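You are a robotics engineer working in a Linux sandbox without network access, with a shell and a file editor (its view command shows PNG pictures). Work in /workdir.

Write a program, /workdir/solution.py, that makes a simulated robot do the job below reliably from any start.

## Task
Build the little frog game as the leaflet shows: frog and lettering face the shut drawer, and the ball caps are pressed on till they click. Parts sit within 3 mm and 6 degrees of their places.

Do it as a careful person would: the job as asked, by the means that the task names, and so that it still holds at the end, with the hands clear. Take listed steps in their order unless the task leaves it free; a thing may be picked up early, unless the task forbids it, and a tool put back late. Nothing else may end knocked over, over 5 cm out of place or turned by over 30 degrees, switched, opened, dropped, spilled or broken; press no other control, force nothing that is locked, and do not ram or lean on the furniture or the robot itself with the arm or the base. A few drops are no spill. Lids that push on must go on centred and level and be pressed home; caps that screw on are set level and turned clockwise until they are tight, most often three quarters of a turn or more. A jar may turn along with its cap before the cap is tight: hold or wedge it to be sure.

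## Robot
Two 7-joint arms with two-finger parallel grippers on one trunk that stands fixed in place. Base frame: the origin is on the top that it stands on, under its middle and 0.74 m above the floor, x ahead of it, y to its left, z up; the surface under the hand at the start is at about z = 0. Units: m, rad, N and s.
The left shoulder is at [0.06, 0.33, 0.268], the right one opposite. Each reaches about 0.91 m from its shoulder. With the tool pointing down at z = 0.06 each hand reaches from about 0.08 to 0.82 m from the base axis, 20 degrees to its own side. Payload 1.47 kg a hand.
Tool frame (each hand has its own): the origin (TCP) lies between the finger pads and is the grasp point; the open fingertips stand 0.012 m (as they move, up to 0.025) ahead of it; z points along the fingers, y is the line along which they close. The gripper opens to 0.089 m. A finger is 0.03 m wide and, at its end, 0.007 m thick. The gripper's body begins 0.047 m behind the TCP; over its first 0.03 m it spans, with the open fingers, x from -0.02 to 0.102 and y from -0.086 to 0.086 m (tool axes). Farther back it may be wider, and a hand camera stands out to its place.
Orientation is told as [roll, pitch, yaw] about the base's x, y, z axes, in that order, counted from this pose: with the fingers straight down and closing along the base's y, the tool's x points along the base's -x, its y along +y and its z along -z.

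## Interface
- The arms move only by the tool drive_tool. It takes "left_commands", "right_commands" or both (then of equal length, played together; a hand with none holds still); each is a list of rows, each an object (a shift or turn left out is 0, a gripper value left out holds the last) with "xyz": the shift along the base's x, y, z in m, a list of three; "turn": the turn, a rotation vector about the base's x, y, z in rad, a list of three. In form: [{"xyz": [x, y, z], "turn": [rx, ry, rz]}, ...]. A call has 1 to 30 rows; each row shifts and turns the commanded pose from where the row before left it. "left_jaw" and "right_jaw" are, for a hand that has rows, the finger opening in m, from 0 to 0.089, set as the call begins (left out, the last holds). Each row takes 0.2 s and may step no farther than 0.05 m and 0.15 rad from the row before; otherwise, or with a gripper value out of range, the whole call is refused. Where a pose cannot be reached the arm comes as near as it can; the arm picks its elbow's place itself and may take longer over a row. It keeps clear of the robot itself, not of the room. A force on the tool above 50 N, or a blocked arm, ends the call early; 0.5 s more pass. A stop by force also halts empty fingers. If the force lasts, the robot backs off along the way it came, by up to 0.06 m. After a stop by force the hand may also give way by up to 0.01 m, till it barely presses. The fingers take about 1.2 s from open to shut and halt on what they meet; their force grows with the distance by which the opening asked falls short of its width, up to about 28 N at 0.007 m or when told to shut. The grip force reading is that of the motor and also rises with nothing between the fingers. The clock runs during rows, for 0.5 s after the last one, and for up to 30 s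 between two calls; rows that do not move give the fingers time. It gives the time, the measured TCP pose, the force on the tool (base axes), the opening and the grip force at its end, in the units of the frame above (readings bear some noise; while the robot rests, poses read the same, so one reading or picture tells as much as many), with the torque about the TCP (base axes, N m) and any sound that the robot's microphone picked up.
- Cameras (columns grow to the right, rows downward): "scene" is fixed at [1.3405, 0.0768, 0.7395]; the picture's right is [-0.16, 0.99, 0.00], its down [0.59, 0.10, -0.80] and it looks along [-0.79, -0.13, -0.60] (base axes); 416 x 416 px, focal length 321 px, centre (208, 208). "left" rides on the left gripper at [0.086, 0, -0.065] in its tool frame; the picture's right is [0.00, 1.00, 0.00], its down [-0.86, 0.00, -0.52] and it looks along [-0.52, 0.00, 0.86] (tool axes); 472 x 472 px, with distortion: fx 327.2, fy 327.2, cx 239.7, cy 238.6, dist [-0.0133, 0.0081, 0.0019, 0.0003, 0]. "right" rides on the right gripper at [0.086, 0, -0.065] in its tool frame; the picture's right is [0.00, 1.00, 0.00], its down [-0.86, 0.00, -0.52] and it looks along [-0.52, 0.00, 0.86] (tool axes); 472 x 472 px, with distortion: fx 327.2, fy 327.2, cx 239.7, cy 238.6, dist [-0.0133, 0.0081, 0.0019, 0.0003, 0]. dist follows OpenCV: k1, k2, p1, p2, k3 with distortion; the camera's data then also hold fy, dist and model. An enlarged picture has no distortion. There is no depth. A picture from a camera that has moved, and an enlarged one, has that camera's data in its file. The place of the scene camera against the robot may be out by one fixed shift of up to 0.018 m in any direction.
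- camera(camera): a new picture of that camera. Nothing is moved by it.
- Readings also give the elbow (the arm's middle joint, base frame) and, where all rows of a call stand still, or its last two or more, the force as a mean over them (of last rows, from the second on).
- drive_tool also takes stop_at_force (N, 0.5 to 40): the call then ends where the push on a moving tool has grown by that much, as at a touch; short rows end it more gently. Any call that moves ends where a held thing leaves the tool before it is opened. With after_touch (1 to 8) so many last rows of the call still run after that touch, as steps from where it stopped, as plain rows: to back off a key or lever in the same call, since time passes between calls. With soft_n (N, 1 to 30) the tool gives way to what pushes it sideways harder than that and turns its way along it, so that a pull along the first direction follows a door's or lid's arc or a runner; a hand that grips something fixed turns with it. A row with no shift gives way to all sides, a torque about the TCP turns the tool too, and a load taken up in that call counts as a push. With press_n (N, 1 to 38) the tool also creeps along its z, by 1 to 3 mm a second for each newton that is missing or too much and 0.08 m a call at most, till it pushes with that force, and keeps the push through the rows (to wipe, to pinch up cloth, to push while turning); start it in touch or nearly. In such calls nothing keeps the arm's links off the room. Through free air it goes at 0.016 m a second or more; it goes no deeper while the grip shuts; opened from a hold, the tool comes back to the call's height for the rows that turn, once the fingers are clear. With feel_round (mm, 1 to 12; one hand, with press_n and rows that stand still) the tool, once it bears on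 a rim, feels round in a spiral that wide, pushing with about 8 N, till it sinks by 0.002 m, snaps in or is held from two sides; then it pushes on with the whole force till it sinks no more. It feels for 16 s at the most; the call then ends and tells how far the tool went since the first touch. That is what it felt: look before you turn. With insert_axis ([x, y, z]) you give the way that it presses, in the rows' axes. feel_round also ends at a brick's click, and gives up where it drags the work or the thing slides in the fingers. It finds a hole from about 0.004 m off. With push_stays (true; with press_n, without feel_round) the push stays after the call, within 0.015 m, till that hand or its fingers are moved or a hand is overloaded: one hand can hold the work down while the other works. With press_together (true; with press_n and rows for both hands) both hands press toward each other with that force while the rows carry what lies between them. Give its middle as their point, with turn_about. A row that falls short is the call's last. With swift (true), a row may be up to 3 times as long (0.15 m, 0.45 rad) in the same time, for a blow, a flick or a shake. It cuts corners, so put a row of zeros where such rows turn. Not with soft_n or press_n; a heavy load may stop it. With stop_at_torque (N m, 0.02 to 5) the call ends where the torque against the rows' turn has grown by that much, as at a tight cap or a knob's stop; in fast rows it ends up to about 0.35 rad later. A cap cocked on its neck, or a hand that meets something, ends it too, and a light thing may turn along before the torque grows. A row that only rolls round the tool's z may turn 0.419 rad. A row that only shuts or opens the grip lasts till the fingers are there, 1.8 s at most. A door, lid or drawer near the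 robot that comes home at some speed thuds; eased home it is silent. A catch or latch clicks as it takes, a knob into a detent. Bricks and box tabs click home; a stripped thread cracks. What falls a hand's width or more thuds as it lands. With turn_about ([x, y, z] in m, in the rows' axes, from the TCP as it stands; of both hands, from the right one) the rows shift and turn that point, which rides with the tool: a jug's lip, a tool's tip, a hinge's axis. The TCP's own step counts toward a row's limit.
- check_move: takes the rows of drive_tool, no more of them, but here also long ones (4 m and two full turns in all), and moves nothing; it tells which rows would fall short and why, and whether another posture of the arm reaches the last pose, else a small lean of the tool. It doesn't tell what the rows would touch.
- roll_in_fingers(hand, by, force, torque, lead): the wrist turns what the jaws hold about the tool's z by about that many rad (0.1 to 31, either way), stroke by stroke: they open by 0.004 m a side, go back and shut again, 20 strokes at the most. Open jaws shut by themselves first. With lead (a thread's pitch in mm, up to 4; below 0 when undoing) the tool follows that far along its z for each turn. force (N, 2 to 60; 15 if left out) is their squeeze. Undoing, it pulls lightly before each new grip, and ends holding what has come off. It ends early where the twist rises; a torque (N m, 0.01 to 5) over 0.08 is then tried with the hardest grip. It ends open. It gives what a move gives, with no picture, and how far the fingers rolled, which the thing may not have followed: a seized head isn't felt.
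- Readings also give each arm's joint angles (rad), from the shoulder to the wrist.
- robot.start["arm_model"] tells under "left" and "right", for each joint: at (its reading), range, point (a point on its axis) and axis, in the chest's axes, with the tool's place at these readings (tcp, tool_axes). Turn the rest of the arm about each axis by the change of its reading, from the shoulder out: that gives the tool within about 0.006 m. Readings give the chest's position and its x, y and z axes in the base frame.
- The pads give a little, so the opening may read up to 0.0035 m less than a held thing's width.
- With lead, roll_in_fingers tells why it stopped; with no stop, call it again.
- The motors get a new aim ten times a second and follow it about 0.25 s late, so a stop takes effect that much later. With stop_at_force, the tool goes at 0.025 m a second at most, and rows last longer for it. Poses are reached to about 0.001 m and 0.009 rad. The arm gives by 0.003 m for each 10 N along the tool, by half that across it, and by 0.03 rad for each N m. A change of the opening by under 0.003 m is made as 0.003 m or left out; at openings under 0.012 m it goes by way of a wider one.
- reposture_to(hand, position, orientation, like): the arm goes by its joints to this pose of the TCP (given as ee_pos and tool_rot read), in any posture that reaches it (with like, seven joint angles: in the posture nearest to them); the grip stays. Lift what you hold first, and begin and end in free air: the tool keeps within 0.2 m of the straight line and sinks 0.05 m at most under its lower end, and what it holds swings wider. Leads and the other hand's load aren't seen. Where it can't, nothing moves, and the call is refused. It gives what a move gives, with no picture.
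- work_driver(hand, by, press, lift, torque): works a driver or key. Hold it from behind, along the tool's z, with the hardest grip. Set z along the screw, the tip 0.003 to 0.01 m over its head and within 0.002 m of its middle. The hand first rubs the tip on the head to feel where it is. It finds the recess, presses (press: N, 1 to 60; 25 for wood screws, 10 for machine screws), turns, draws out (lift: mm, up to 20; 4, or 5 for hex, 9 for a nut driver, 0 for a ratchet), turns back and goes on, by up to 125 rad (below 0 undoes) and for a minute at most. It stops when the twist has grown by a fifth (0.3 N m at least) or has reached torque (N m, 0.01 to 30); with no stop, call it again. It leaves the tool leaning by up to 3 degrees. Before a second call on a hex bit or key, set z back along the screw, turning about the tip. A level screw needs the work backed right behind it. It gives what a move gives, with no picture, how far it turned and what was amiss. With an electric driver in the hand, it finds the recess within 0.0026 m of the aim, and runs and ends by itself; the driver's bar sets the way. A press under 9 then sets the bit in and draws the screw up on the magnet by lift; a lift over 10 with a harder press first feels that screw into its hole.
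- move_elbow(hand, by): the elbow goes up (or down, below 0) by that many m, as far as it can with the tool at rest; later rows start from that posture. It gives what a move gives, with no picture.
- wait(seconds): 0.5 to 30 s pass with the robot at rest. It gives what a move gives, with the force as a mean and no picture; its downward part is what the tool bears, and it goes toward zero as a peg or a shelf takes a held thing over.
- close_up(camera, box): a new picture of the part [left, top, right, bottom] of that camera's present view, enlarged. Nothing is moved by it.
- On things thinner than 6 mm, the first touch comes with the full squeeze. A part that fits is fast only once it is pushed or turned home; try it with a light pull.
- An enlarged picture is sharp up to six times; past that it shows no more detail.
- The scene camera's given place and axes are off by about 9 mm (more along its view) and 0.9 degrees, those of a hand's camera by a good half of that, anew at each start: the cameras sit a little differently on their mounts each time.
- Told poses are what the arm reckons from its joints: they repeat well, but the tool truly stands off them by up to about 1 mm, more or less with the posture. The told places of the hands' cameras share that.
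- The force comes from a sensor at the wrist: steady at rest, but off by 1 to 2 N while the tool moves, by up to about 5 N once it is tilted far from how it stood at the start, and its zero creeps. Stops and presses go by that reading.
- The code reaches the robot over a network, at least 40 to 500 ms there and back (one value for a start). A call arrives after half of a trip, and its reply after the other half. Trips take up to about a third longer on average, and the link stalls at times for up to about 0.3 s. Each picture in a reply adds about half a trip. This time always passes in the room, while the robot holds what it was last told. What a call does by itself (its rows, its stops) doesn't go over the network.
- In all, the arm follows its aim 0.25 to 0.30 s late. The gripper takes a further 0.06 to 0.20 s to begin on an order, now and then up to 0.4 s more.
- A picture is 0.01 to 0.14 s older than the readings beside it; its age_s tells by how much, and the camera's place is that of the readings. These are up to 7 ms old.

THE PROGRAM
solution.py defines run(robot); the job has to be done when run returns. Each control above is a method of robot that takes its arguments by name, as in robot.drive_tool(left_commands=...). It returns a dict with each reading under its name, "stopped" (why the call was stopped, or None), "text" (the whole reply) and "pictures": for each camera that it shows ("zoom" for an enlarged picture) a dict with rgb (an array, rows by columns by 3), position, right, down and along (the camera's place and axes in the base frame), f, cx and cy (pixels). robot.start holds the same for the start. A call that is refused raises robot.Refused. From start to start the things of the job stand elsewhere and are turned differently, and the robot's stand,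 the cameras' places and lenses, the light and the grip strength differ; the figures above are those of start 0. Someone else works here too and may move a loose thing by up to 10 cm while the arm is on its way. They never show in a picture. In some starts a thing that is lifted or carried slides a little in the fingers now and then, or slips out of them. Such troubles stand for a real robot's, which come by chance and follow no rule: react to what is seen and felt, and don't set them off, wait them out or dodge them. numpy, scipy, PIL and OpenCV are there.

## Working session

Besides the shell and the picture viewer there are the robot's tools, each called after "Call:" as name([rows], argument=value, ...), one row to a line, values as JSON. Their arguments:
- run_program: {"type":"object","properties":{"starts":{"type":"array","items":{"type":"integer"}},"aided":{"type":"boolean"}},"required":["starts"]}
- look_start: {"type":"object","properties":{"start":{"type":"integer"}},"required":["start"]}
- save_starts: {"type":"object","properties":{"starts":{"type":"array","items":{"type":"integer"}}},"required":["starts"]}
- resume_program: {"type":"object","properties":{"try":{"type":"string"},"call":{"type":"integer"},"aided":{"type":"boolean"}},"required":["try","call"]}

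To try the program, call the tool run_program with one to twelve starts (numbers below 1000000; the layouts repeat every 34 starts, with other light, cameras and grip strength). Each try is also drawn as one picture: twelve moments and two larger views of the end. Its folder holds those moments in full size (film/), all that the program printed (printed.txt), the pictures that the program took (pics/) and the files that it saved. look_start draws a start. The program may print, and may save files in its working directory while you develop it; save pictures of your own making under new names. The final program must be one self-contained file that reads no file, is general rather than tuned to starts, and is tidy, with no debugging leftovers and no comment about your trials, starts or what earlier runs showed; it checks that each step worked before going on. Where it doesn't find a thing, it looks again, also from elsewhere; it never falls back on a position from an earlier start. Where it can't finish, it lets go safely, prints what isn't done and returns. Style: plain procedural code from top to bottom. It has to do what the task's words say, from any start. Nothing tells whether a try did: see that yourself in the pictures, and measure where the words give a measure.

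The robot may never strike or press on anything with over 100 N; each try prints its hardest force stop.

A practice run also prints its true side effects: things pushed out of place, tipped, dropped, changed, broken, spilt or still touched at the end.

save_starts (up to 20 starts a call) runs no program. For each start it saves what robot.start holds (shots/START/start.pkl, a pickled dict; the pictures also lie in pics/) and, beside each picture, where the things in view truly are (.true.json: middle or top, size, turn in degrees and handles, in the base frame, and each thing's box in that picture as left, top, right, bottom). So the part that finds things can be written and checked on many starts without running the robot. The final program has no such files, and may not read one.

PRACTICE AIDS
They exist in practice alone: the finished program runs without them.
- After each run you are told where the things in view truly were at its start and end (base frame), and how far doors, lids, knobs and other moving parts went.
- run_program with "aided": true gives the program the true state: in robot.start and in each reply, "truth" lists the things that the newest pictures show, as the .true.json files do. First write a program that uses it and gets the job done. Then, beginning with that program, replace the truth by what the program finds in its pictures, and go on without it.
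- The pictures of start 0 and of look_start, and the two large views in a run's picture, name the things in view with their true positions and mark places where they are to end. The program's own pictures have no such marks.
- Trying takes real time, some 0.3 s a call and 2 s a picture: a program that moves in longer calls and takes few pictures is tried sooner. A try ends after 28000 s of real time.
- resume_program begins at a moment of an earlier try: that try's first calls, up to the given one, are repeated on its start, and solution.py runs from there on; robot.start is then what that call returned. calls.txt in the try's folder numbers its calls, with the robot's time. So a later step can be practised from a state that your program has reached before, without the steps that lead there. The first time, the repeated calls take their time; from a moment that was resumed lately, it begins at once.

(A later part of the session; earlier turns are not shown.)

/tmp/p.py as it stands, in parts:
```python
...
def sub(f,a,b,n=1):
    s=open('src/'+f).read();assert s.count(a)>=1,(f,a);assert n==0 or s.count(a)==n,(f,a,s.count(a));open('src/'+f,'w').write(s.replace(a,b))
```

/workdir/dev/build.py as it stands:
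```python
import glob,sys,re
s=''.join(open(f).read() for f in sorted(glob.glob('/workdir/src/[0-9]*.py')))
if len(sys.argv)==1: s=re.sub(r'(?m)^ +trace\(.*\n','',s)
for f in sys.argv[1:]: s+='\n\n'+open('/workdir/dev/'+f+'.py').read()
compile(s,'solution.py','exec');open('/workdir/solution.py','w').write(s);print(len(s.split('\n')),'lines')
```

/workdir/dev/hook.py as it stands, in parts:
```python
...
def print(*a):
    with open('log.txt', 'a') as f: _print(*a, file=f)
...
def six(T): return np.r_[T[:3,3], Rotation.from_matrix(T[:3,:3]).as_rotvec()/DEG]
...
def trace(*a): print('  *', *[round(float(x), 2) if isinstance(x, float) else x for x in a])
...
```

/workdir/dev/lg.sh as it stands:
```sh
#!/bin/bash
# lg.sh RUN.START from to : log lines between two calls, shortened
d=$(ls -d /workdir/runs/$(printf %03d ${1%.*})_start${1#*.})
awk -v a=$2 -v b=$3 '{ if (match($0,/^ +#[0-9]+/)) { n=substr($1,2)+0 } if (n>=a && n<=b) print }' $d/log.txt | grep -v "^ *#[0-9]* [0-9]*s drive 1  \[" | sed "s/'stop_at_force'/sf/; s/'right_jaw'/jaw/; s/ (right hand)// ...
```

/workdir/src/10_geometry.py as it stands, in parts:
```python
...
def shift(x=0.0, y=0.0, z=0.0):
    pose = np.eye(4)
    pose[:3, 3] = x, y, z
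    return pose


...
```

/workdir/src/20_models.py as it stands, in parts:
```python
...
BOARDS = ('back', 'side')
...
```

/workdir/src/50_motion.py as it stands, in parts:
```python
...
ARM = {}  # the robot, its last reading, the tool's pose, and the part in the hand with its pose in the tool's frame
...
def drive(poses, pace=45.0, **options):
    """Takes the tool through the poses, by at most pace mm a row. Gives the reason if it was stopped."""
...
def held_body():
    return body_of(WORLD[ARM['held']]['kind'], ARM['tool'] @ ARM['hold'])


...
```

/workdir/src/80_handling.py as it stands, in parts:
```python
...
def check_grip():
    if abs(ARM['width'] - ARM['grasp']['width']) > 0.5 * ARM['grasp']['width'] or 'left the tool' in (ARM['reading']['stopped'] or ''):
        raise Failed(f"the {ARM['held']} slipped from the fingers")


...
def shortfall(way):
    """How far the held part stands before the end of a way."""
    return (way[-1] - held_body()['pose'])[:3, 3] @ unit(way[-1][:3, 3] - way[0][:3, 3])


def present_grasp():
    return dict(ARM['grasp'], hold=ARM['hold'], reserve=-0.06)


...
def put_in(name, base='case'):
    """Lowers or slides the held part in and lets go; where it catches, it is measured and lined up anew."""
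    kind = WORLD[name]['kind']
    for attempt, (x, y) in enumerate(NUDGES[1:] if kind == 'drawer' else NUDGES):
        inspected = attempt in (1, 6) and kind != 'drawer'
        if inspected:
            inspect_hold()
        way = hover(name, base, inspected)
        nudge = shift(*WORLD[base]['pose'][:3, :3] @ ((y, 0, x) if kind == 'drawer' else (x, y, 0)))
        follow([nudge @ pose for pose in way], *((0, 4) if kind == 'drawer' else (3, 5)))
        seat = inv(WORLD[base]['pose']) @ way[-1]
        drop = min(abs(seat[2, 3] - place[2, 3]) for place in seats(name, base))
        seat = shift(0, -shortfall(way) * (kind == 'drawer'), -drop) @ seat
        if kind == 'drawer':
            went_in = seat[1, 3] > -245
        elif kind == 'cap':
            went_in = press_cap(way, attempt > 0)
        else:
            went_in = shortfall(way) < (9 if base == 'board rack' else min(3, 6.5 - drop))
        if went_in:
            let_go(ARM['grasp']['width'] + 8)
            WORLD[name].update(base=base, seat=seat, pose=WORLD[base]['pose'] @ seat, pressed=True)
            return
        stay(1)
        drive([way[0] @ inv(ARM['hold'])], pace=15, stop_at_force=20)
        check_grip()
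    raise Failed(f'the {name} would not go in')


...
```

```bash
cd /workdir; dev/lg.sh 43.405 163 180 'ZZZ' | cut -c1-190; echo ...; dev/lg.sh 43.405 273 285 | cut -c1-190; echo; dev/lg.sh 43.401 215 310 'refit\|view\|move_\|sf: 20' | cut -c1-150 | head -110
```

```text
 #163 425s drive 11 {jaw: 0.02} [137.5 74. 238.9] F [0.1 0.2 0.4] w 20.1 j [0.6 -1.1] 
 #164 426s move_ 0 {'hand': 'right', 'by': 0.3} [138.2 74.4 238.8] F [0.2 0.2 0.3] w 20.1 j [0.6 -1.1] 
 #165 429s drive 2 {sf: 10, jaw: 0.02} [136.3 74.6 190.4] F [0.1 0.4 0.1] w 20.1 j [0.6 -1.1] 
 #166 view 42 right
 * refit board rack right 0.97 232 [-0.6 -0.8 0.2 -0. -0.1 0.1]
 * confirm back 0.86 [0. 0. 0. -0. -0. -0.]
 #167 432s drive 3 {sf: 5} [138.4 73.9 121.6] F [0.2 0.3 0.4] w 20.1 j [0.6 -1. ] 
 #168 434s drive 2 {jaw: 0.0} [138.4 73.8 121.6] F [0. 0.4 0.4] w 5.9 j [0.6 -1. ] 
 #170 436s drive 1 {sf: 15} [137.9 73.7 146.3] F [0. 0.3 -0.6] w 5.9 j [0.6 -1. ] 
 #171 440s drive 15 [367.6 -171.1 332.6] F [-0.1 0.2 -0.8] w 5.9 j [-0.1 -2.1] 
 #172 442s drive 1 {sf: 10} [367.2 -170.9 297.9] F [0.1 -0.1 -0.5] w 5.9 j [-0.1 -2.1] 
 #173 view 43 right
 * refit case right 0.89 112 [0.3 -0.1 -0.1 0. -0. 0. ]
 #174 view 44 scene
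 * refit case scene 0.94 103 [-0. -0.1 0. 0. -0. -0. ]
 * hold 2 0.94 [1.4 -0.3 0.6 0.7 0. 0.3]
 #175 446s drive 30 {sf: 5} [368. -171.4 284.1] F [-0.1 0. 0.7] w 5.9 j [-0.1 -2.1] stopped in row 9: FORCE
 * follow [-1.3 -0.6 108.2 -0.3 0.6 0.3]
 #177 448s drive 1 {sf: 20} [368. -171.6 298. ] F [0.2 0. -0.7] w 5.9 j [-0.1 -2.1] 
 #178 454s drive 30 [406.7 -102.6 333.4] F [0. 0.1 -0.4] w 5.9 j [0.5 1.4] 
 #179 457s drive 7 [416.1 -86.7 333.5] F [-0.2 -0.2 -0.3] w 5.9 j [0.6 2.2] 
 #180 458s move_ 0 {'hand': 'right', 'by': 0.3} [416. -87. 333.2] F [0. -0.2 -0.5] w 5.9 j [0.6 2.2] 
...
 #273 615s move_ 0 {'hand': 'right', 'by': 0.3} [365.8 -170.5 296.9] F [-0.1 0.4 -0.7] w 5.9 j [-0.3 -2. ] 
 #274 view 74 right
 * refit case right 0.87 113 [-0. -0.1 -0. -0. -0. -0. ]
 #275 view 75 scene
 * refit case scene 0.94 103 [-0.1 0. -0. 0. -0. 0. ]
 * hold 2 0.87 [0.5 -0.1 -0.1 0.5 -0.2 0.2]
 #276 618s drive 30 {sf: 5} [366.4 -170.3 280.7] F [-0.7 -0.1 0.3] w 5.9 j [-0.3 -2. ] stopped in row 10: FORCE
 * follow [-0. 0.3 106.2 0.3 0. -0.1]
 #278 620s drive 2 {sf: 20} [366.8 -171.3 296.8] F [-0.2 0.1 -0.7] w 5.9 j [-0.3 -2. ] 
 #279 627s drive 30 [405.9 -102.5 331.9] F [-0.1 0.2 -0.7] w 5.9 j [0.2 1.4] 
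 #280 629s drive 7 [414.4 -85.8 331.9] F [-0.1 0. -0.5] w 5.9 j [0.3 2.2] 
 #281 631s drive 2 {sf: 10} [416.4 -85.4 286.8] F [-0.2 0.4 -0.7] w 5.9 j [0.3 2.2] 
 #282 view 76 right
 #283 view 77 scene
 * hold 2 0.9 [-0.6 -0.3 -1.2 0.8 -0.2 0.3]
 #284 639s drive 30 [375.8 -151.6 330.9] F [-0.1 0.1 -0.6] w 5.9 j [-0.1 -1.1] 
 #285 641s drive 8 [364.6 -170.1 330.8] F [-0.1 0. -0.4] w 5.9 j [-0.3 -2. ] 

 #215 551s drive 13 [384.8 -86.2 278.6] F [0.1 0.1 -0.7] w 6.1 j [0.2 1.4] 
 #216 553s drive 1 {sf: 10} [383.7 -86.2 245. ] F [0.1 -0.2 -0.7] w 6.1 j [0.2 1.4] 
 * hold 2 0.95 [-0. 0.1 -0.4 -0. 0.3 -0.1]
 #219 556s drive 30 {sf: 5} [384.3 -85.9 227.8] F [1. -0.5 -0.5] w 6.1 j [0.2 1.4] stopped in row 11: FORCE
 * follow [0. -0.2 105.8 0.1 0.1 -0.3]
 #222 561s drive 10 [478.6 -28.2 279.5] F [0.1 0. -0.7] w 6.1 j [0.3 2.6] 
 #223 564s drive 2 {sf: 10} [477.8 -28.2 234.4] F [0. 0. -0.7] w 6.1 j [0.3 2.6] 
 * hold 2 0.95 [-0.4 -0.2 0.7 0.2 -1.4 -0.1]
 #226 567s drive 10 [384.4 -87. 283. ] F [0.2 0.1 -0.5] w 6.1 j [0.2 1.4] 
 #227 569s drive 1 {sf: 10} [383.9 -86.8 244.8] F [0.4 -0.1 -0.4] w 6.1 j [0.3 1.4] 
 * hold 2 0.96 [-0.1 -0. 0.4 0.1 0.2 -0. ]
 #230 576s drive 30 {sf: 5} [384. -86.2 169.9] F [0.2 -0.1 -0.4] w 6.1 j [0.3 1.5] 
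 #231 581s drive 20 {sf: 5} [384.5 -85.9 126.3] F [0.2 0. -0.2] w 6.1 j [0.3 1.5] stopped in row 20: FORCE
 * follow [0.1 -0.8 3.3 0. 0.2 -0.1]
 * hold 2 0.95 [-0. -0.1 0.3 0.1 -0. -0. ]
 #236 594s drive 30 {sf: 5} [384. -87.6 173.3] F [2.2 1.6 0.1] w 6.1 j [0.3 1.5] 
 #237 599s drive 21 {sf: 5} [383.9 -87.2 133.6] F [2.2 1.8 -1.4] w 6.1 j [0.3 1.5] stopped in row 19: FORCE
 * follow [-0.1 -1.2 10.3 -0.2 0.1 0.1]
 * hold 2 0.94 [-0. -0.1 0.2 0.1 -0. -0. ]
 #242 612s drive 30 {sf: 5} [384.9 -86. 176. ] F [-1. -2. 0.5] w 6.1 j [0.3 1.4] 
 #243 615s drive 22 {sf: 5} [384.6 -85.9 150.4] F [-0.4 -1. -0.7] w 6.1 j [0.3 1.5] stopped in row 12: FORCE
 * follow [1. 0.8 26.7 -0. -0.3 -0.2]
 * hold 2 0.95 [-0.1 -0. 0.2 0.1 0.1 -0. ]
 #248 628s drive 30 {sf: 5} [386.1 -87.9 176.4] F [0.2 -0.2 -0.4] w 6.1 j [0.3 1.4] 
 #249 630s drive 22 {sf: 5} [385.6 -87.1 157.8] F [-0.2 -0.2 -0.6] w 6.1 j [0.3 1.5] stopped in row 10: FORCE
 * follow [0.9 -0.5 33.9 0.2 -0.2 -0. ]
 * hold 2 0.96 [-0.1 -0. 0.1 0.1 0.3 -0. ]
 #254 639s drive 30 {sf: 5} [384.1 -86.1 231.1] F [1.4 -1.3 -0.4] w 6.1 j [0.3 1.4] stopped in row 9: FORCE
 * follow [-0.5 -0.6 107.2 -0.3 -0. 0.4]
 #257 643s drive 9 [478.9 -27.5 280.8] F [0.1 -0.4 -0.5] w 6.1 j [0.3 2.6] 
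 #258 646s drive 2 {sf: 10} [478.2 -28.7 237.3] F [0.2 -0.4 -0.5] w 6.1 j [0.3 2.6] 
 * hold 2 0.93 [-0. -0.2 1. 0.2 -0.7 0. ]
 #261 649s drive 10 [384.6 -87.6 286.4] F [0. -0.7 -0.4] w 6.1 j [0.3 1.4] 
 #262 651s drive 1 {sf: 10} [384.1 -86.6 246.6] F [0.3 -0.2 -0.5] w 6.1 j [0.3 1.4] 
 * hold 2 0.95 [-0.1 -0.1 0.4 0.1 0.4 0. ]
 #265 658s drive 30 {sf: 5} [385.1 -86.4 175.3] F [0. -0.2 -0.4] w 6.1 j [0.3 1.4] 
 #266 663s drive 21 {sf: 5} [384.6 -86.8 128.4] F [-0.4 -0.2 1.2] w 6.1 j [0.3 1.5] stopped in row 21: FORCE
 * follow [0.1 -0.4 3. 0.1 -0.1 0.4]
 * hold 2 0.93 [-0.1 -0.1 0.3 0.1 0.1 -0. ]
 #271 677s drive 30 {sf: 5} [385. -89.1 178. ] F [1.1 1.7 -0.3] w 6.1 j [0.3 1.4] 
 #272 679s drive 22 {sf: 5} [384.3 -87.9 159. ] F [2.4 3.1 -1.6] w 6.1 j [0.3 1.5] stopped in row 10: FORCE
 * follow [0.7 -1.4 33.6 -0.2 0.6 -0.2]
 * hold 2 0.93 [-0.1 -0. 0.3 0.1 0.4 -0. ]
 #277 688s drive 30 {sf: 5} [384.9 -85. 234.9] F [0.6 -1.2 -0.2] w 6.1 j [0.3 1.4] stopped in row 10: FORCE
 * follow [0.1 -0.2 108.9 -0.1 -0.4 0.3]
 * hold 2 0.94 [-0.1 -0. 0.1 0. -0. -0. ]
 #282 693s drive 30 {sf: 5} [381.9 -86.8 237. ] F [0.2 -0.5 -0.7] w 6.1 j [0.3 1.4] stopped in row 8: FORCE
 * follow [0.9 -0.4 110.9 -0. -0.4 0.6]
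 * hold 2 0.95 [0.1 -0.1 -0. 0. -0.5 -0. ]
 #287 702s drive 30 {sf: 5} [387. -87.5 175.7] F [-1.1 -0.9 -0.3] w 6.1 j [0.3 1.4] 
 #288 704s drive 21 {sf: 5} [386.3 -87.6 160.6] F [-0.5 0. 0. ] w 6.1 j [0.3 1.4] stopped in row 8: FORCE
 * follow [0.4 1.1 34.6 0.2 -0.1 0.2]
 * TROUBLE the side 1 would not go in
 #291 710s drive 2 {jaw: 0.0} [385.2 -86.2 247.8] F [0.1 0. -0.5] w 6.1 j [0.3 1.4] 
 #293 713s drive 9 [479.3 -28.1 285. ] F [0.1 0.1 -0.8] w 6.1 j [0.4 2.6] 
 #294 716s drive 2 {sf: 10} [478.2 -29.2 238.4] F [0.1 -0.2 -0.6] w 6.1 j [0.4 2.6] 
 * hold 2 0.95 [-0.7 -0.1 4.1 0. -0.2 -0.1]
 #297 723s drive 30 [345. 58.4 290. ] F [0.2 -0.2 -0.7] w 6.1 j [0.6 0.8] 
 #298 730s drive 30 [196.1 96.2 289.8] F [0.3 -0.1 -0.5] w 6.1 j [0.6 -1. ] 
 #299 731s drive 2 [186.3 96.5 288.9] F [0.3 0. -0.6] w 6.1 j [0.6 -1.2] 
 #300 739s drive 5 {sf: 10} [186.7 95.8 107.2] F [0.4 -0.2 -0.5] w 6.1 j [0.6 -1. ] 
 * hold 2 0.95 [-0.4 -0.2 -0.1 0.1 0.2 0. ]
 #303 743s drive 15 {sf: 5} [185.6 97.7 77.6] F [0.2 -0.6 0.3] w 6.1 j [0.6 -1. ] stopped in row 15: FORCE
 * follow [-0.5 0.7 1.1 0. 0.1 0.2]
 #304 744s drive 2 {jaw: 0.014} [185.6 97.7 77.6] F [0.1 0.1 -0.2] w 14.1 j [0.6 -1. ] 
 #306 748s drive 4 {sf: 15} [186.3 96.6 132.3] F [0. 0. -0.4] w 14.1 j [0.7 -1.1] 
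 * grasp side 1 -0.0 [20. 0. 64.7 -0. -180. -0. ] 20 None
 #307 750s drive 1 {jaw: 0.02} [186.6 95.2 139.4] F [0.4 0.3 -0.2] w 20.0 j [0.7 -1. ] 
 * confirm side 1 0.95 [-0.3 0.2 -0. -0. 0. 0. ]
 #309 754s drive 3 {sf: 5} [186.3 97.4 68.7] F [0.3 -0.1 -0.1] w 20.0 j [0.6 -0.9] 
 #310 756s drive 2 {jaw: 0.0} [186.3 97.3 68.5] F [0.2 0.1 -0.2] w 6.1 j [0.6 -0.9] 
```

```bash
cd /workdir; dev/lg.sh 43.405 285 312 'view\|move_\|sf: 20' | cut -c1-150; cat > dev/tries.py <<'E'
import sys,glob,re,collections
import numpy as np
out=collections.defaultdict(list)
for run in sys.argv[1:]:
  for d in sorted(glob.glob('/workdir/runs/%03d_start*'%int(run))):
    part=None;cur=None
    for l in open(d+'/log.txt'):
        m=re.match(r'=== STATE (\w+?)(\d?) call',l)
        if m and not m[1].startswith('again'):
            cur=[];out[m[1]].append((d[-7:].replace('start','').replace('tart',''),cur))
        m=re.match(r'  \* follow \[(.*)\]',l)
        if m and cur is not None:
            v=[float(x) for x in m[1].split()];cur.append(round(max(abs(v[2]),abs(v[1]))))
for k,v in out.items():
    print(k,len(v),'first-try',sum(len(c)==1 for _,c in v))
    for d,c in v:
        if len(c)>2: print('    ',d,c)
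E
python dev/tries.py 36 43
```

```text
 #285 641s drive 8 [364.6 -170.1 330.8] F [-0.1 0. -0.4] w 5.9 j [-0.3 -2. ] 
 #287 644s drive 1 {sf: 10} [365.3 -170.6 295.8] F [0.1 -0.1 -0.7] w 5.9 j [-0.3 -2. ] 
 * refit case right 0.87 115 [-0.2 0.2 0. -0. 0. 0. ]
 * refit case scene 0.94 103 [0.1 -0.2 0. 0. -0. 0. ]
 * hold 2 0.84 [-0. 0.1 0.3 0.4 0.2 0.1]
 #291 652s drive 30 {sf: 5} [365.8 -170.8 219.8] F [0. -0.1 -0.6] w 5.9 j [-0.3 -2. ] 
 #292 657s drive 20 {sf: 5} [366. -170.5 174.6] F [-0.6 -0.3 1. ] w 5.9 j [-0.3 -2. ] stopped in row 20: FORCE
 * follow [-0.1 0.2 0.9 0.2 -0.1 0.2]
 #293 658s drive 2 {jaw: 0.014} [366. -170.5 174.5] F [-0.1 -0.1 0.4] w 13.9 j [-0.3 -2. ] 
 #295 662s drive 4 {sf: 15} [365.6 -171.1 229.4] F [-0.2 0.2 0.4] w 13.9 j [-0.3 -2. ] 
 * refit case right 0.85 126 [-0. -0.1 0. -0. -0. 0. ]
 * seat back 1 0.94 89 [-0.6 -0.2 0. 0. 0. 0.1]
=== STATE side1 call 296
 * grasp side 1 0.01 [20. 0. 64.7 -0. -180. -0. ] 20 None
 #297 670s drive 30 {jaw: 0.02} [217.2 86.4 240. ] F [-0.1 -0.1 0.4] w 20.1 j [0.5 1.4] 
 #298 672s drive 6 {jaw: 0.02} [159. 124.2 239.8] F [0. -0.2 0.3] w 20.1 j [0.6 2.1] 
 #299 677s drive 3 {sf: 10, jaw: 0.02} [159.4 124.2 139.2] F [-0.3 0. 0.6] w 20.1 j [0.6 2.2] 
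 * refit board rack right 0.98 240 [-0.2 -0.1 0.3 0. 0.1 -0.1]
 * confirm side 1 0.89 [0. -0.1 0. 0. -0. -0. ]
 #301 680s drive 3 {sf: 5} [159. 123.6 68.6] F [-0.3 0. 0.5] w 20.1 j [0.5 2.3] 
 #302 682s drive 2 {jaw: 0.0} [159.9 123.4 68.7] F [0.1 -0.1 0.3] w 5.9 j [0.5 2.3] 
 #304 684s drive 1 {sf: 15} [159.5 123.5 94.3] F [-0.1 -0.1 -0.2] w 5.9 j [0.5 2.2] 
 #305 689s drive 20 [500.5 -156.9 278.7] F [0. -0.2 -0.3] w 5.9 j [0.1 -0.7] 
 #306 691s drive 1 {sf: 10} [500.6 -156.7 244.6] F [0.3 -0.1 0.3] w 5.9 j [0.1 -0.7] 
 * refit case right 0.93 79 [-0.1 0.2 -0.1 -0. 0. -0.2]
 * refit case scene 0.94 187 [0.2 -0.4 -0. -0. -0. 0. ]
 * hold 2 0.94 [-0.9 -0.1 -0. 0.2 0. 0.1]
 #309 698s drive 30 {sf: 5} [501. -157.1 171.8] F [-0.1 0.1 0.1] w 5.9 j [0.1 -0.7] 
 #310 704s drive 21 {sf: 5} [501.1 -157. 122.8] F [-0.4 -0.2 1.2] w 5.9 j [0.1 -0.7] stopped in row 21: FORCE
 * follow [-0.3 0.4 0.6 0.1 0.1 0.2]
 #311 705s drive 2 {jaw: 0.014} [501.1 -157. 122.7] F [-0.1 0. 0.5] w 13.9 j [0.1 -0.7] 
drawer 24 first-try 11
     60 [0, 138, 0]
     61 [136, 136, 3]
     67 [1, 0, 3]
     407 [1, 1, 1]
     409 [0, 1, 1]
     410 [0, 1, 1]
     411 [0, 0, 2]
frog 24 first-try 22
bridge 48 first-try 46
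post 47 first-try 44
wheel 23 first-try 22
back 23 first-try 18
     56 [105, 5, 111, 111, 4, 4, 1]
     59 [9, 7, 108, 0]
     405 [108, 105, 109, 108, 110, 106, 106, 110, 104, 112, 109, 0, 106, 1]
side 46 first-try 37
     56 [32, 31, 33, 31, 33, 0]
     59 [31, 31, 16, 1]
     400 [111, 32, 31, 1]
     401 [106, 3, 10, 27, 34, 107, 3, 34, 109, 111, 35, 1, 1]
cap 44 first-try 33
```

```bash
cd /workdir; cat /tmp/p.py; python - <<'E'
exec(open('/tmp/p.py').read())
sub('80_handling.py','''def present_grasp():''','''def ease_down(way):
    """A board that binds in its grooves pushes the hand aside at each stop, so it is sent on from there as long as it gains."""
    before = np.inf
    while 2 < shortfall(way) < before - 1:
        before = shortfall(way)
        drive([shift(z=-before - 3) @ ARM['tool']], 2.5, stop_at_force=5)
        check_grip()
        trace('eased', six(inv(way[-1]) @ held_body()['pose']))
    return shortfall(way) < 9


def present_grasp():''')
sub('80_handling.py','''        else:
            went_in = shortfall(way) < (9 if base == 'board rack' else min(3, 6.5 - drop))
''','''        elif kind in BOARDS:
            went_in = ease_down(way)
        else:
            went_in = shortfall(way) < min(3, 6.5 - drop)
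''')
E
python dev/build.py hook full; cat src/70_grasps.py
```

```text
import re
def sub(f,a,b,n=1):
    s=open('src/'+f).read();assert s.count(a)>=1,(f,a);assert n==0 or s.count(a)==n,(f,a,s.count(a));open('src/'+f,'w').write(s.replace(a,b))
2359 lines


# ---------------------------------------------------------------- choosing grasps

# Where the fingers may pinch: the point, the closing axis, the width there, how far the tips go past the point, and a cost.
PINCHES = {
    'case': [((s * 109, 99, 148), axis, 22, (14,), 0) for s in SIDES for axis in (X_AXIS, Y_AXIS)],
    'drawer': ([((s * 34, y, 22), X_AXIS, 5, (11,), abs(y - 84) / 70) for s in SIDES for y in (30, 58, 85, 115, 145)]
               + [((s * 95.5, 80, 22), X_AXIS, 5, (14,), 1.5) for s in SIDES] + [((0, 192.5, 22), Y_AXIS, 5, (14,), 2)]),
    'knob': [((0, -27, 19), X_AXIS, 22, (8,), 0)],
    'frog': ([((0, y, 6), X_AXIS, 46, (4, 2, 0), abs(y) / 30) for y in (0, -17, 17)]
             + [((0, 10, 21), X_AXIS, 45, (12, 8, 4), 0.8), ((0, -3, 22), Y_AXIS, 63, (12, 6), 1.5)]
             + [((x, 0, 5), Y_AXIS, 58, (8, 4, 1), 1 + abs(x) / 30) for x in (0, -12, 12)]),
    'bridge': [((0, 0, 41), Y_AXIS, 12, (10, 6), 0), ((0, 0, 10), X_AXIS, 58, (4, 2, 0), 0.5), ((0, 0, 16), X_AXIS, 58, (3, 1, -1), 0.7)],
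    'post': ([((0, 0, z), axis, width, (10, 6, 3, 0), cost + (26 - z) / 15) for z in (26, 10) for axis, width, cost in ((X_AXIS, 12, 0), (Y_AXIS, 18, 0.2))]
             + [((0, 0, 15), Z_AXIS, 50, (4,), 2)]),
    'wheel': [((0, 0, 0), axis, 28.7, (13, 9, 5, 0), 0) for axis in (Y_AXIS, Z_AXIS)] + [((0, 0, 0), X_AXIS, 62, (8, 5), 0.5)],
    'back': [((0, 0, 108), Y_AXIS, 6, (16, 10), 0)],
    'side': [((20, 0, 56), Y_AXIS, 6, (16, 10), 0)],
    'cap': [((0, 0, 18), axis, 25, (11, 8, 5), 0) for axis in (X_AXIS, Y_AXIS)] + [((0, 0, 17.5), Z_AXIS, 35, (10, 7), 0.5)]}
STAND_OFF = 70.0  # how far from a part the hand stops for its last look


def grasps(pinches):
    """All the ways to lay the fingers on a part, in the part's frame.

    A grasp has the tool's pose as the fingers shut and the span between them then, and the hold and width once the part is lifted.
    """
    found = []
    for point, axis, width, bites, cost in pinches:
        across = unit(np.cross(axis, np.eye(3)[np.argmin(abs(axis))]))
        start = frame(np.c_[across, axis, np.cross(across, axis)], point)
        for flip, pitch, (rank, bite), aside in itertools.product((0, PI), range(0, 360, 15), enumerate(bites), (0, -6, 6, -11, 11)):
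            tool = start @ spin(pitch * DEG * Y_AXIS) @ spin(flip * Z_AXIS) @ shift(aside, 0, bite - finger_tip(width))
            found.append(dict(cost=cost + 0.15 * rank + (aside / 18) ** 2, tool=tool, span=width, hold=inv(tool), width=width))
    return found


@functools.lru_cache
def edge_grasps(kind):
    """Grasps of a board's faces all round its edge.

    Where the board lies too low for the hand, that comes at a slant, with one finger under the edge.
    """
    corners = PIECES[kind][0]['corners'][::2] * [1, 0, 1]
    ring = corners[spatial.ConvexHull(corners[:, ::2]).vertices]
    ring = np.vstack([ring, ring[0]])
    marks = np.r_[0, np.cumsum(norm(np.diff(ring, axis=0), axis=1))]
    rim = lambda mark: np.array([np.interp(mark % marks[-1], marks, column) for column in ring.T])
    dense, found = skin(PIECES[kind][:1], 1.5), []
    for mark in np.arange(0, marks[-1], 22):
        along = unit(rim(mark + 10) - rim(mark - 10))
        edge = frame(np.c_[along, Y_AXIS, np.cross(along, Y_AXIS)], rim(mark))
        near = dense[norm(dense - rim(mark), axis=1) < 70]
        for slant, pitch, flip, bite in itertools.product((0, -18, 18, -32, 32, -44, 44), (0, -25, 25, -50, 50), (0, PI), (24, 16, 11)):
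            pads = spin(pitch * DEG * Y_AXIS) @ spin(flip * Z_AXIS) @ shift(z=bite)
            tips = edge @ spin(slant * DEG * X_AXIS) @ pads
            x, y, z = carry(inv(tips), near).T
            between = y[(abs(x) < 16) & (z < 0)]
            if np.ptp(between) < 30 and abs(slant * pitch) < 1200:
                tool = tips @ shift(0, (between.min() + between.max()) / 2, -finger_tip(np.ptp(between)))
                found.append(dict(cost=(slant / 40) ** 2 + (pitch / 70) ** 2 + 16 / bite, tool=tool, span=np.ptp(between),
                                  hold=inv(edge @ pads @ shift(z=-finger_tip(6))), width=6, swings=slant != 0))
    return found


def rough_grasps(body):
    """Grasps across a part as it lies, or across a cap's ball, from every side. They do for moving it, but it may turn in them."""
    middle, pinches = extent(body)[0], []
    for yaw in range(0, 180, 15):
        across = inv(flat(*middle[:2], yaw * DEG, middle[2])) @ body['pose']
        spans = corners_of(dict(body, pose=across))[:, 0]
        point = carry(inv(across), ((spans.min() + spans.max()) / 2, 0, 0))
        pinches += [(point, across[0, :3], np.ptp(spans), (9, 5, 2), np.ptp(spans) / 40)] * int(np.ptp(spans) < 75)
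        pinches += [((0, 0, 24), across[0, :3], 25, (8, 5, 2), 0.6)] * (body['kind'] == 'cap')
    return [dict(grasp, rough=True) for grasp in grasps(pinches)]


def touches(body):
    """Ways to bring the shut finger tips, flat or with an edge, just over the top of a part; they are planned like grasps."""
    points = carry(body['pose'], SKINS[body['kind']])
    top, found = np.r_[points[points[:, 2] > points[:, 2].max() - 2.5, :2].mean(0), points[:, 2].max() + 4], []
    for yaw, pitch, roll, aside in itertools.product(range(0, 360, 15), (0, -20, 20, -35, 35), (0, -20, 20), (0, -11, 11)):
        turn = flat(0, 0, yaw * DEG) @ DOWN @ spin(pitch * DEG * Y_AXIS) @ spin(roll * DEG * X_AXIS)
        lowest_edge = -np.sign(turn[2, :2].round(3)) * (14, 6)
        if not (pitch and aside):
            tool = inv(body['pose']) @ shift(*top) @ turn @ shift(aside - lowest_edge[0], -lowest_edge[1], -finger_tip(0))
            found.append(dict(cost=abs(aside) / 30 + (abs(pitch) + abs(roll)) / 40, tool=tool, span=0, hold=inv(tool), width=0))
    return found


def arm_paths(paths):
    """For each list of tool poses: the poses, the joints' places, and the least room to the arm's limits."""
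    paths = np.array(paths)
    joints, room, chains = (each.reshape(*paths.shape[:2], *each.shape[1:]) for each in postures(paths.reshape(-1, 4, 4)))
    return zip(paths, chains, np.where(np.ptp(joints[..., 6], axis=1) < 1.5, room.min(1), -1))


def free_room(points, path, chains, boxes, least, enough):
    """The gap that hand and arm keep from the points along a path, counted up to what is enough."""
    gap = enough
    for pose, chain in zip(path, chains):
        if gap > least:
            gap = gap_at(points, pose, chain, boxes, gap + 1e-3)
    return gap


def around(points, pose):
    """The points that a hand at this pose, or the arm, could come near."""
    return points[(norm(points[:, :2] - pose[:2, 3], axis=1) < 300) | (points[:, 2] > 100)]


def pickable(name, pose, points, options=None, most=None):
    """Up to that many grasps with which the hand can come to a part that lies so and lift it, the cheapest first.

    A grasp that was used again and again costs more, so that another one gets its turn.
    """
    kind, points = WORLD[name]['kind'], around(points, pose)
    options = [grasp for grasp in (grasps(PINCHES[kind]) if options is None else options)
               if pose[2, :3] @ grasp['tool'][:3, 2] < -np.cos((88 if kind in BOARDS else 62) * DEG)
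               and lowest(pose @ grasp['tool'], *hand_boxes(grasp['span'])) > 1.2]
    options.sort(key=lambda grasp: grasp['cost'] + pose[2, :3] @ grasp['tool'][:3, 2])
    paths = [[pose @ grasp['tool'] @ shift(z=-back) for back in (0, STAND_OFF / 2, STAND_OFF)] + [shift(z=25) @ pose @ grasp['tool']]
             for grasp in options]
    used = [tool for part, tool in ARM['used'] if part == name]
    found = []
    for grasp, (path, chains, room) in zip(options, arm_paths(paths) if paths else []):
        tool, span = grasp['tool'], grasp['span']
        if len(found) == most:
            break
        if room > 0 and all(box_gap(SKINS[kind], tool @ shift(z=-back), *hand_boxes(span + play), 2) > 1.5 for back, play in ((0, 4), (20, 8))):
            for play in (14, 8):
                gap = free_room(points, path, chains, hand_boxes(span, play), 2, 10)
                if gap > 2 and ('swings' not in grasp or lowest(path[0], *hand_boxes(span, play)) > 2):
                    cost = np.arccos(min(1, -path[0][2, 2])) ** 2 + (10 - gap) / 16 + (14 - play) / 20 + max(0, 0.2 - room) * 2
                    cost += 0.5 * max(0, sum(norm(turn_between(tool, old)) < 0.4 and norm(tool[:3, 3] - old[:3, 3]) < 20 for old in used) - 2)
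                    found.append(dict(grasp, cost=grasp['cost'] + cost, jaw=span + play))
                    break
    return sorted(found, key=lambda grasp: grasp['cost'])


def best_pair(choices, ways, points):
    """The cheapest grasp and way for which hand and arm have room. A way is (cost, the part's poses in turn).

    The hand likes to point down, and to have its camera on the upper side.
    """
    if not choices or not ways:
        return None
    rises = np.einsum('gij,wj->giw', [grasp['hold'][:3, :3] for grasp in choices], [poses[-1][2, :3] for _, poses in ways])
    costs = np.add.outer([grasp['cost'] for grasp in choices], [cost for cost, _ in ways])
    costs += np.arccos(np.clip(-rises[:, 2], -1, 1)) ** 2 + 0.7 * np.maximum(0, -rises[:, 0])
    order = [(i, j) for i, j in zip(*np.unravel_index(np.argsort(costs, axis=None), costs.shape)) if rises[i, 2, j] < 0.05]
    best = None
    for first in range(0, min(len(order), 3000), 60):
        batch = [(costs[i, j], choices[i], ways[j][1]) for i, j in order[first:first + 60]]
        paths = [[pose @ inv(grasp['hold']) for pose in poses[::-1]] for _, grasp, poses in batch]
        paths = [path + [path[0] @ shift(z=-25), path[0] @ shift(z=-55)] for path in paths]
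        for (cost, grasp, poses), (path, chains, room) in zip(batch, arm_paths(paths)):
            if best and cost > best['cost'] - 0.1:
                return best
            if room > grasp.get('reserve', 0) and lowest(path[0], *hand_boxes(grasp['width'])) > 1.2:
                gap = free_room(points, path, chains, hand_boxes(grasp['width'], 6), 1.3, 8)
                cost += (8 - gap) / 10 + max(0, 0.2 - room) * 2
                if gap > 1.3 and (not best or cost < best['cost']):
                    best = dict(grasp, cost=cost, way=poses)
    return best


ROLLS = {'back': (90, -90, 180), 'side': (90, 202.7)}  # a board can also stand in its rack on these other edges, till it is taken anew


def on_edge(kind, roll):
    """The pose of a board that is turned in its plane by that many degrees and stands on the origin."""
    turn = spin(roll * DEG * Y_AXIS)
    corners = corners_of(body_of(kind, turn))
    foot = corners[corners[:, 2] < corners[:, 2].min() + 18, 0]
    return shift(-(foot.min() + foot.max()) / 2, 0, -corners[:, 2].min()) @ turn


def seats(name, base='case'):
    """The poses, in the frame of the case or of its rack, in which a part counts as put in."""
    kind, side = WORLD[name]['kind'], 1 if name.endswith('2') else -1
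    if base != 'case':
        stands = [np.eye(4)] + [on_edge(kind, roll) for roll in ROLLS.get(kind, ())]
        return [WORLD[name]['slot'] @ spin(yaw * Z_AXIS) @ stand for stand in stands for yaw in (0, PI)]
    return {'drawer': [shift(0, -110, FLOOR)],
            'frog': [shift(0, 2, DECK)],
            'bridge': [flat(side * 68, 2, yaw, DECK) for yaw in (0, PI)],
            'post': [flat(side * 26, -64, yaw, DECK) for yaw in (0, PI)],
            'wheel': [flat(0, -64, yaw, DECK + 29.4) @ spin(roll * DEG * X_AXIS) for yaw in (0, PI) for roll in range(0, 360, 10)],
            'back': [shift(0, 99, DECK)],
            'side': [flat(side * 109, 0, PI / 2, DECK)],
            'cap': [flat(side * 110, 100, yaw * DEG, TALL_TOP) for yaw in range(0, 360, 15)]}[kind]


# How far over its seat a part first meets the case, and how far over it the hand may let go.
ENTRY = {'frog': 9, 'bridge': 10, 'post': 10, 'wheel': 13, 'back': TALL_TOP - DECK, 'side': TALL_TOP - DECK, 'cap': 9}
LET_GO = {'drawer': (1.1,), 'frog': (0, 2, 4), 'bridge': (0, 2.5, 5), 'post': (0, 4), 'cap': (1,)}
HOVER = 12.0


def ways_in(name, base='case'):
    """The ways of a part into the case, or back into its rack. The drawer is carried in for a part of its length."""
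    kind, pose = WORLD[name]['kind'], WORLD[base]['pose']
    if kind == 'drawer':
        return [((out / 110) ** 3, [pose @ seats(name)[0] @ shift(0, -y, LET_GO[kind][0]) for y in np.linspace(195 + HOVER, out, 4)])
                for out in range(52, 145, 15)]
    entry = ENTRY[kind] if base == 'case' else 18
    facing_out = lambda seat: (1 - seat[:2, 0] @ unit(seat[:2, 3])) / 4 if kind == 'cap' else 0
    on_end = lambda seat: 1.5 * (1 - seat[2, 2]) if kind in BOARDS else 0
    return [(facing_out(seat) + on_end(seat) + rank / 2, [pose @ shift(z=height) @ seat for height in np.linspace(entry + HOVER, drop, 3)])
            for seat in seats(name, base) for rank, drop in enumerate(LET_GO.get(kind, (0,)))]


def way_down(pose):
    return [(0, [shift(z=height) @ pose for height in (30, 15, 0)])]


def ways_out(name):
    """Short level ways along which a part can slide on what it lies on; the more room at the end, the cheaper."""
    body, ground, ways = WORLD[name], ground_for(name), []
    own, middle = carry(body['pose'], SKINS[body['kind']]), extent(body)[0]
    points = above(obstacles(name), own[:, 2].min() + 5)
    tree = spatial.cKDTree(points)
    for yaw, length in itertools.product(np.arange(0, 360, 15) * DEG, (15, 25, 40)):
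        moves = np.outer(np.linspace(0, length, 5), (np.cos(yaw), np.sin(yaw), 0))
        gaps = [tree.query(own + move)[0].min() for move in moves]
        heights, colours = footing(middle + moves, ground)
        if min(gaps) > min(gaps[0], 4) - 1 and heights.max() < heights[0] + 3:
            room = (norm((points - middle - moves[-1])[:, :2], axis=1) - (points[:, 2] - middle[2]) / 8).min()
            cost = 2 * ('hole' in colours[1:]) + (np.ptp(heights) > 3) + norm((middle + moves[-1])[:2] - WORKPLACE) / 150 - min(room, 70) / 10
            ways.append((cost, [shift(*move) @ body['pose'] for move in moves[::2]]))
    return ways


def grasp_for(name, ways, pose=None, options=None):
    """The best grasp of a part, where it lies or at the given pose, for one of the ways."""
    points = obstacles(name)
    return best_pair(pickable(name, WORLD[name]['pose'] if pose is None else pose, points, options), ways, points)


def free_spots(name, kept_free):
    """Places between the known things, and so on the table, where a part has room; the handiest first."""
    points = obstacles(name)
    grid = level_grid((*WORKPLACE, 0), 520, 20).reshape(-1, 3)[:, :2]
    grid = grid[(spatial.Delaunay(points[points[:, 2] < 10][::5, :2]).find_simplex(grid) >= 0) & (grid[:, 0] > 170)]
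    gaps = spatial.cKDTree(points[:, :2]).query(grid)[0] - extent(WORLD[name])[1]
    spare = spatial.cKDTree(kept_free[:, :2]).query(grid)[0] - extent(WORLD[name])[1]
    costs = ((norm(grid - ARM['shoulder'][:2], axis=1) - 470) / 200) ** 2 + np.maximum(0, 1 - gaps / 90) * 2
    chosen = []
    for k in np.argsort(costs):
        if min(gaps[k], spare[k]) > 20 and len(chosen) < 8 and all(norm(grid[k] - spot) > 50 for spot in chosen):
            chosen.append(grid[k])
    return chosen


# What may point up in a part that is laid down. A frog that can't be set down upright is let go leaning,
# so that it settles on its plate, or else laid on its side or face.
LAYS = {'wheel': [Y_AXIS, Z_AXIS, -Y_AXIS, -Z_AXIS], 'post': [X_AXIS, -X_AXIS, Y_AXIS, -Y_AXIS], 'bridge': [Y_AXIS, -Y_AXIS],
        'cap': [X_AXIS, -X_AXIS, Y_AXIS, -Y_AXIS, Z_AXIS],
        'frog': [(0, 0, 1), (0, -0.25, 1), (0, 0.25, 1), (0, -0.55, 1), (0, 0.55, 1), (0.35, 0, 1), (-0.35, 0, 1),
                 (1, 0, -0.1), (-1, 0, -0.1), (0, 1, 0.15)]}


def place_aside(name, choices, kept_free):
    """A pose on the table to which one of the grasps takes a part, and from which it can then best go in."""
    body, points, found = WORLD[name], obstacles(name), []
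    for up, spot, yaw in itertools.product(LAYS.get(body['kind'], [Z_AXIS]), free_spots(name, kept_free), np.arange(0, 360, 45) * DEG):
        pose = flat(*spot, yaw) @ resting(body['kind'], up)
        if len(found) < 24 and best_pair(choices, way_down(pose), points):
            grasp = grasp_for(name, ways_in(name), pose)
            found.append((grasp['cost'] if grasp else np.inf, pose))
            if min(cost for cost, _ in found) < 2.2 + len(found) / 6:
                break
    return min(found, key=lambda each: each[0])[1] if found else None
```

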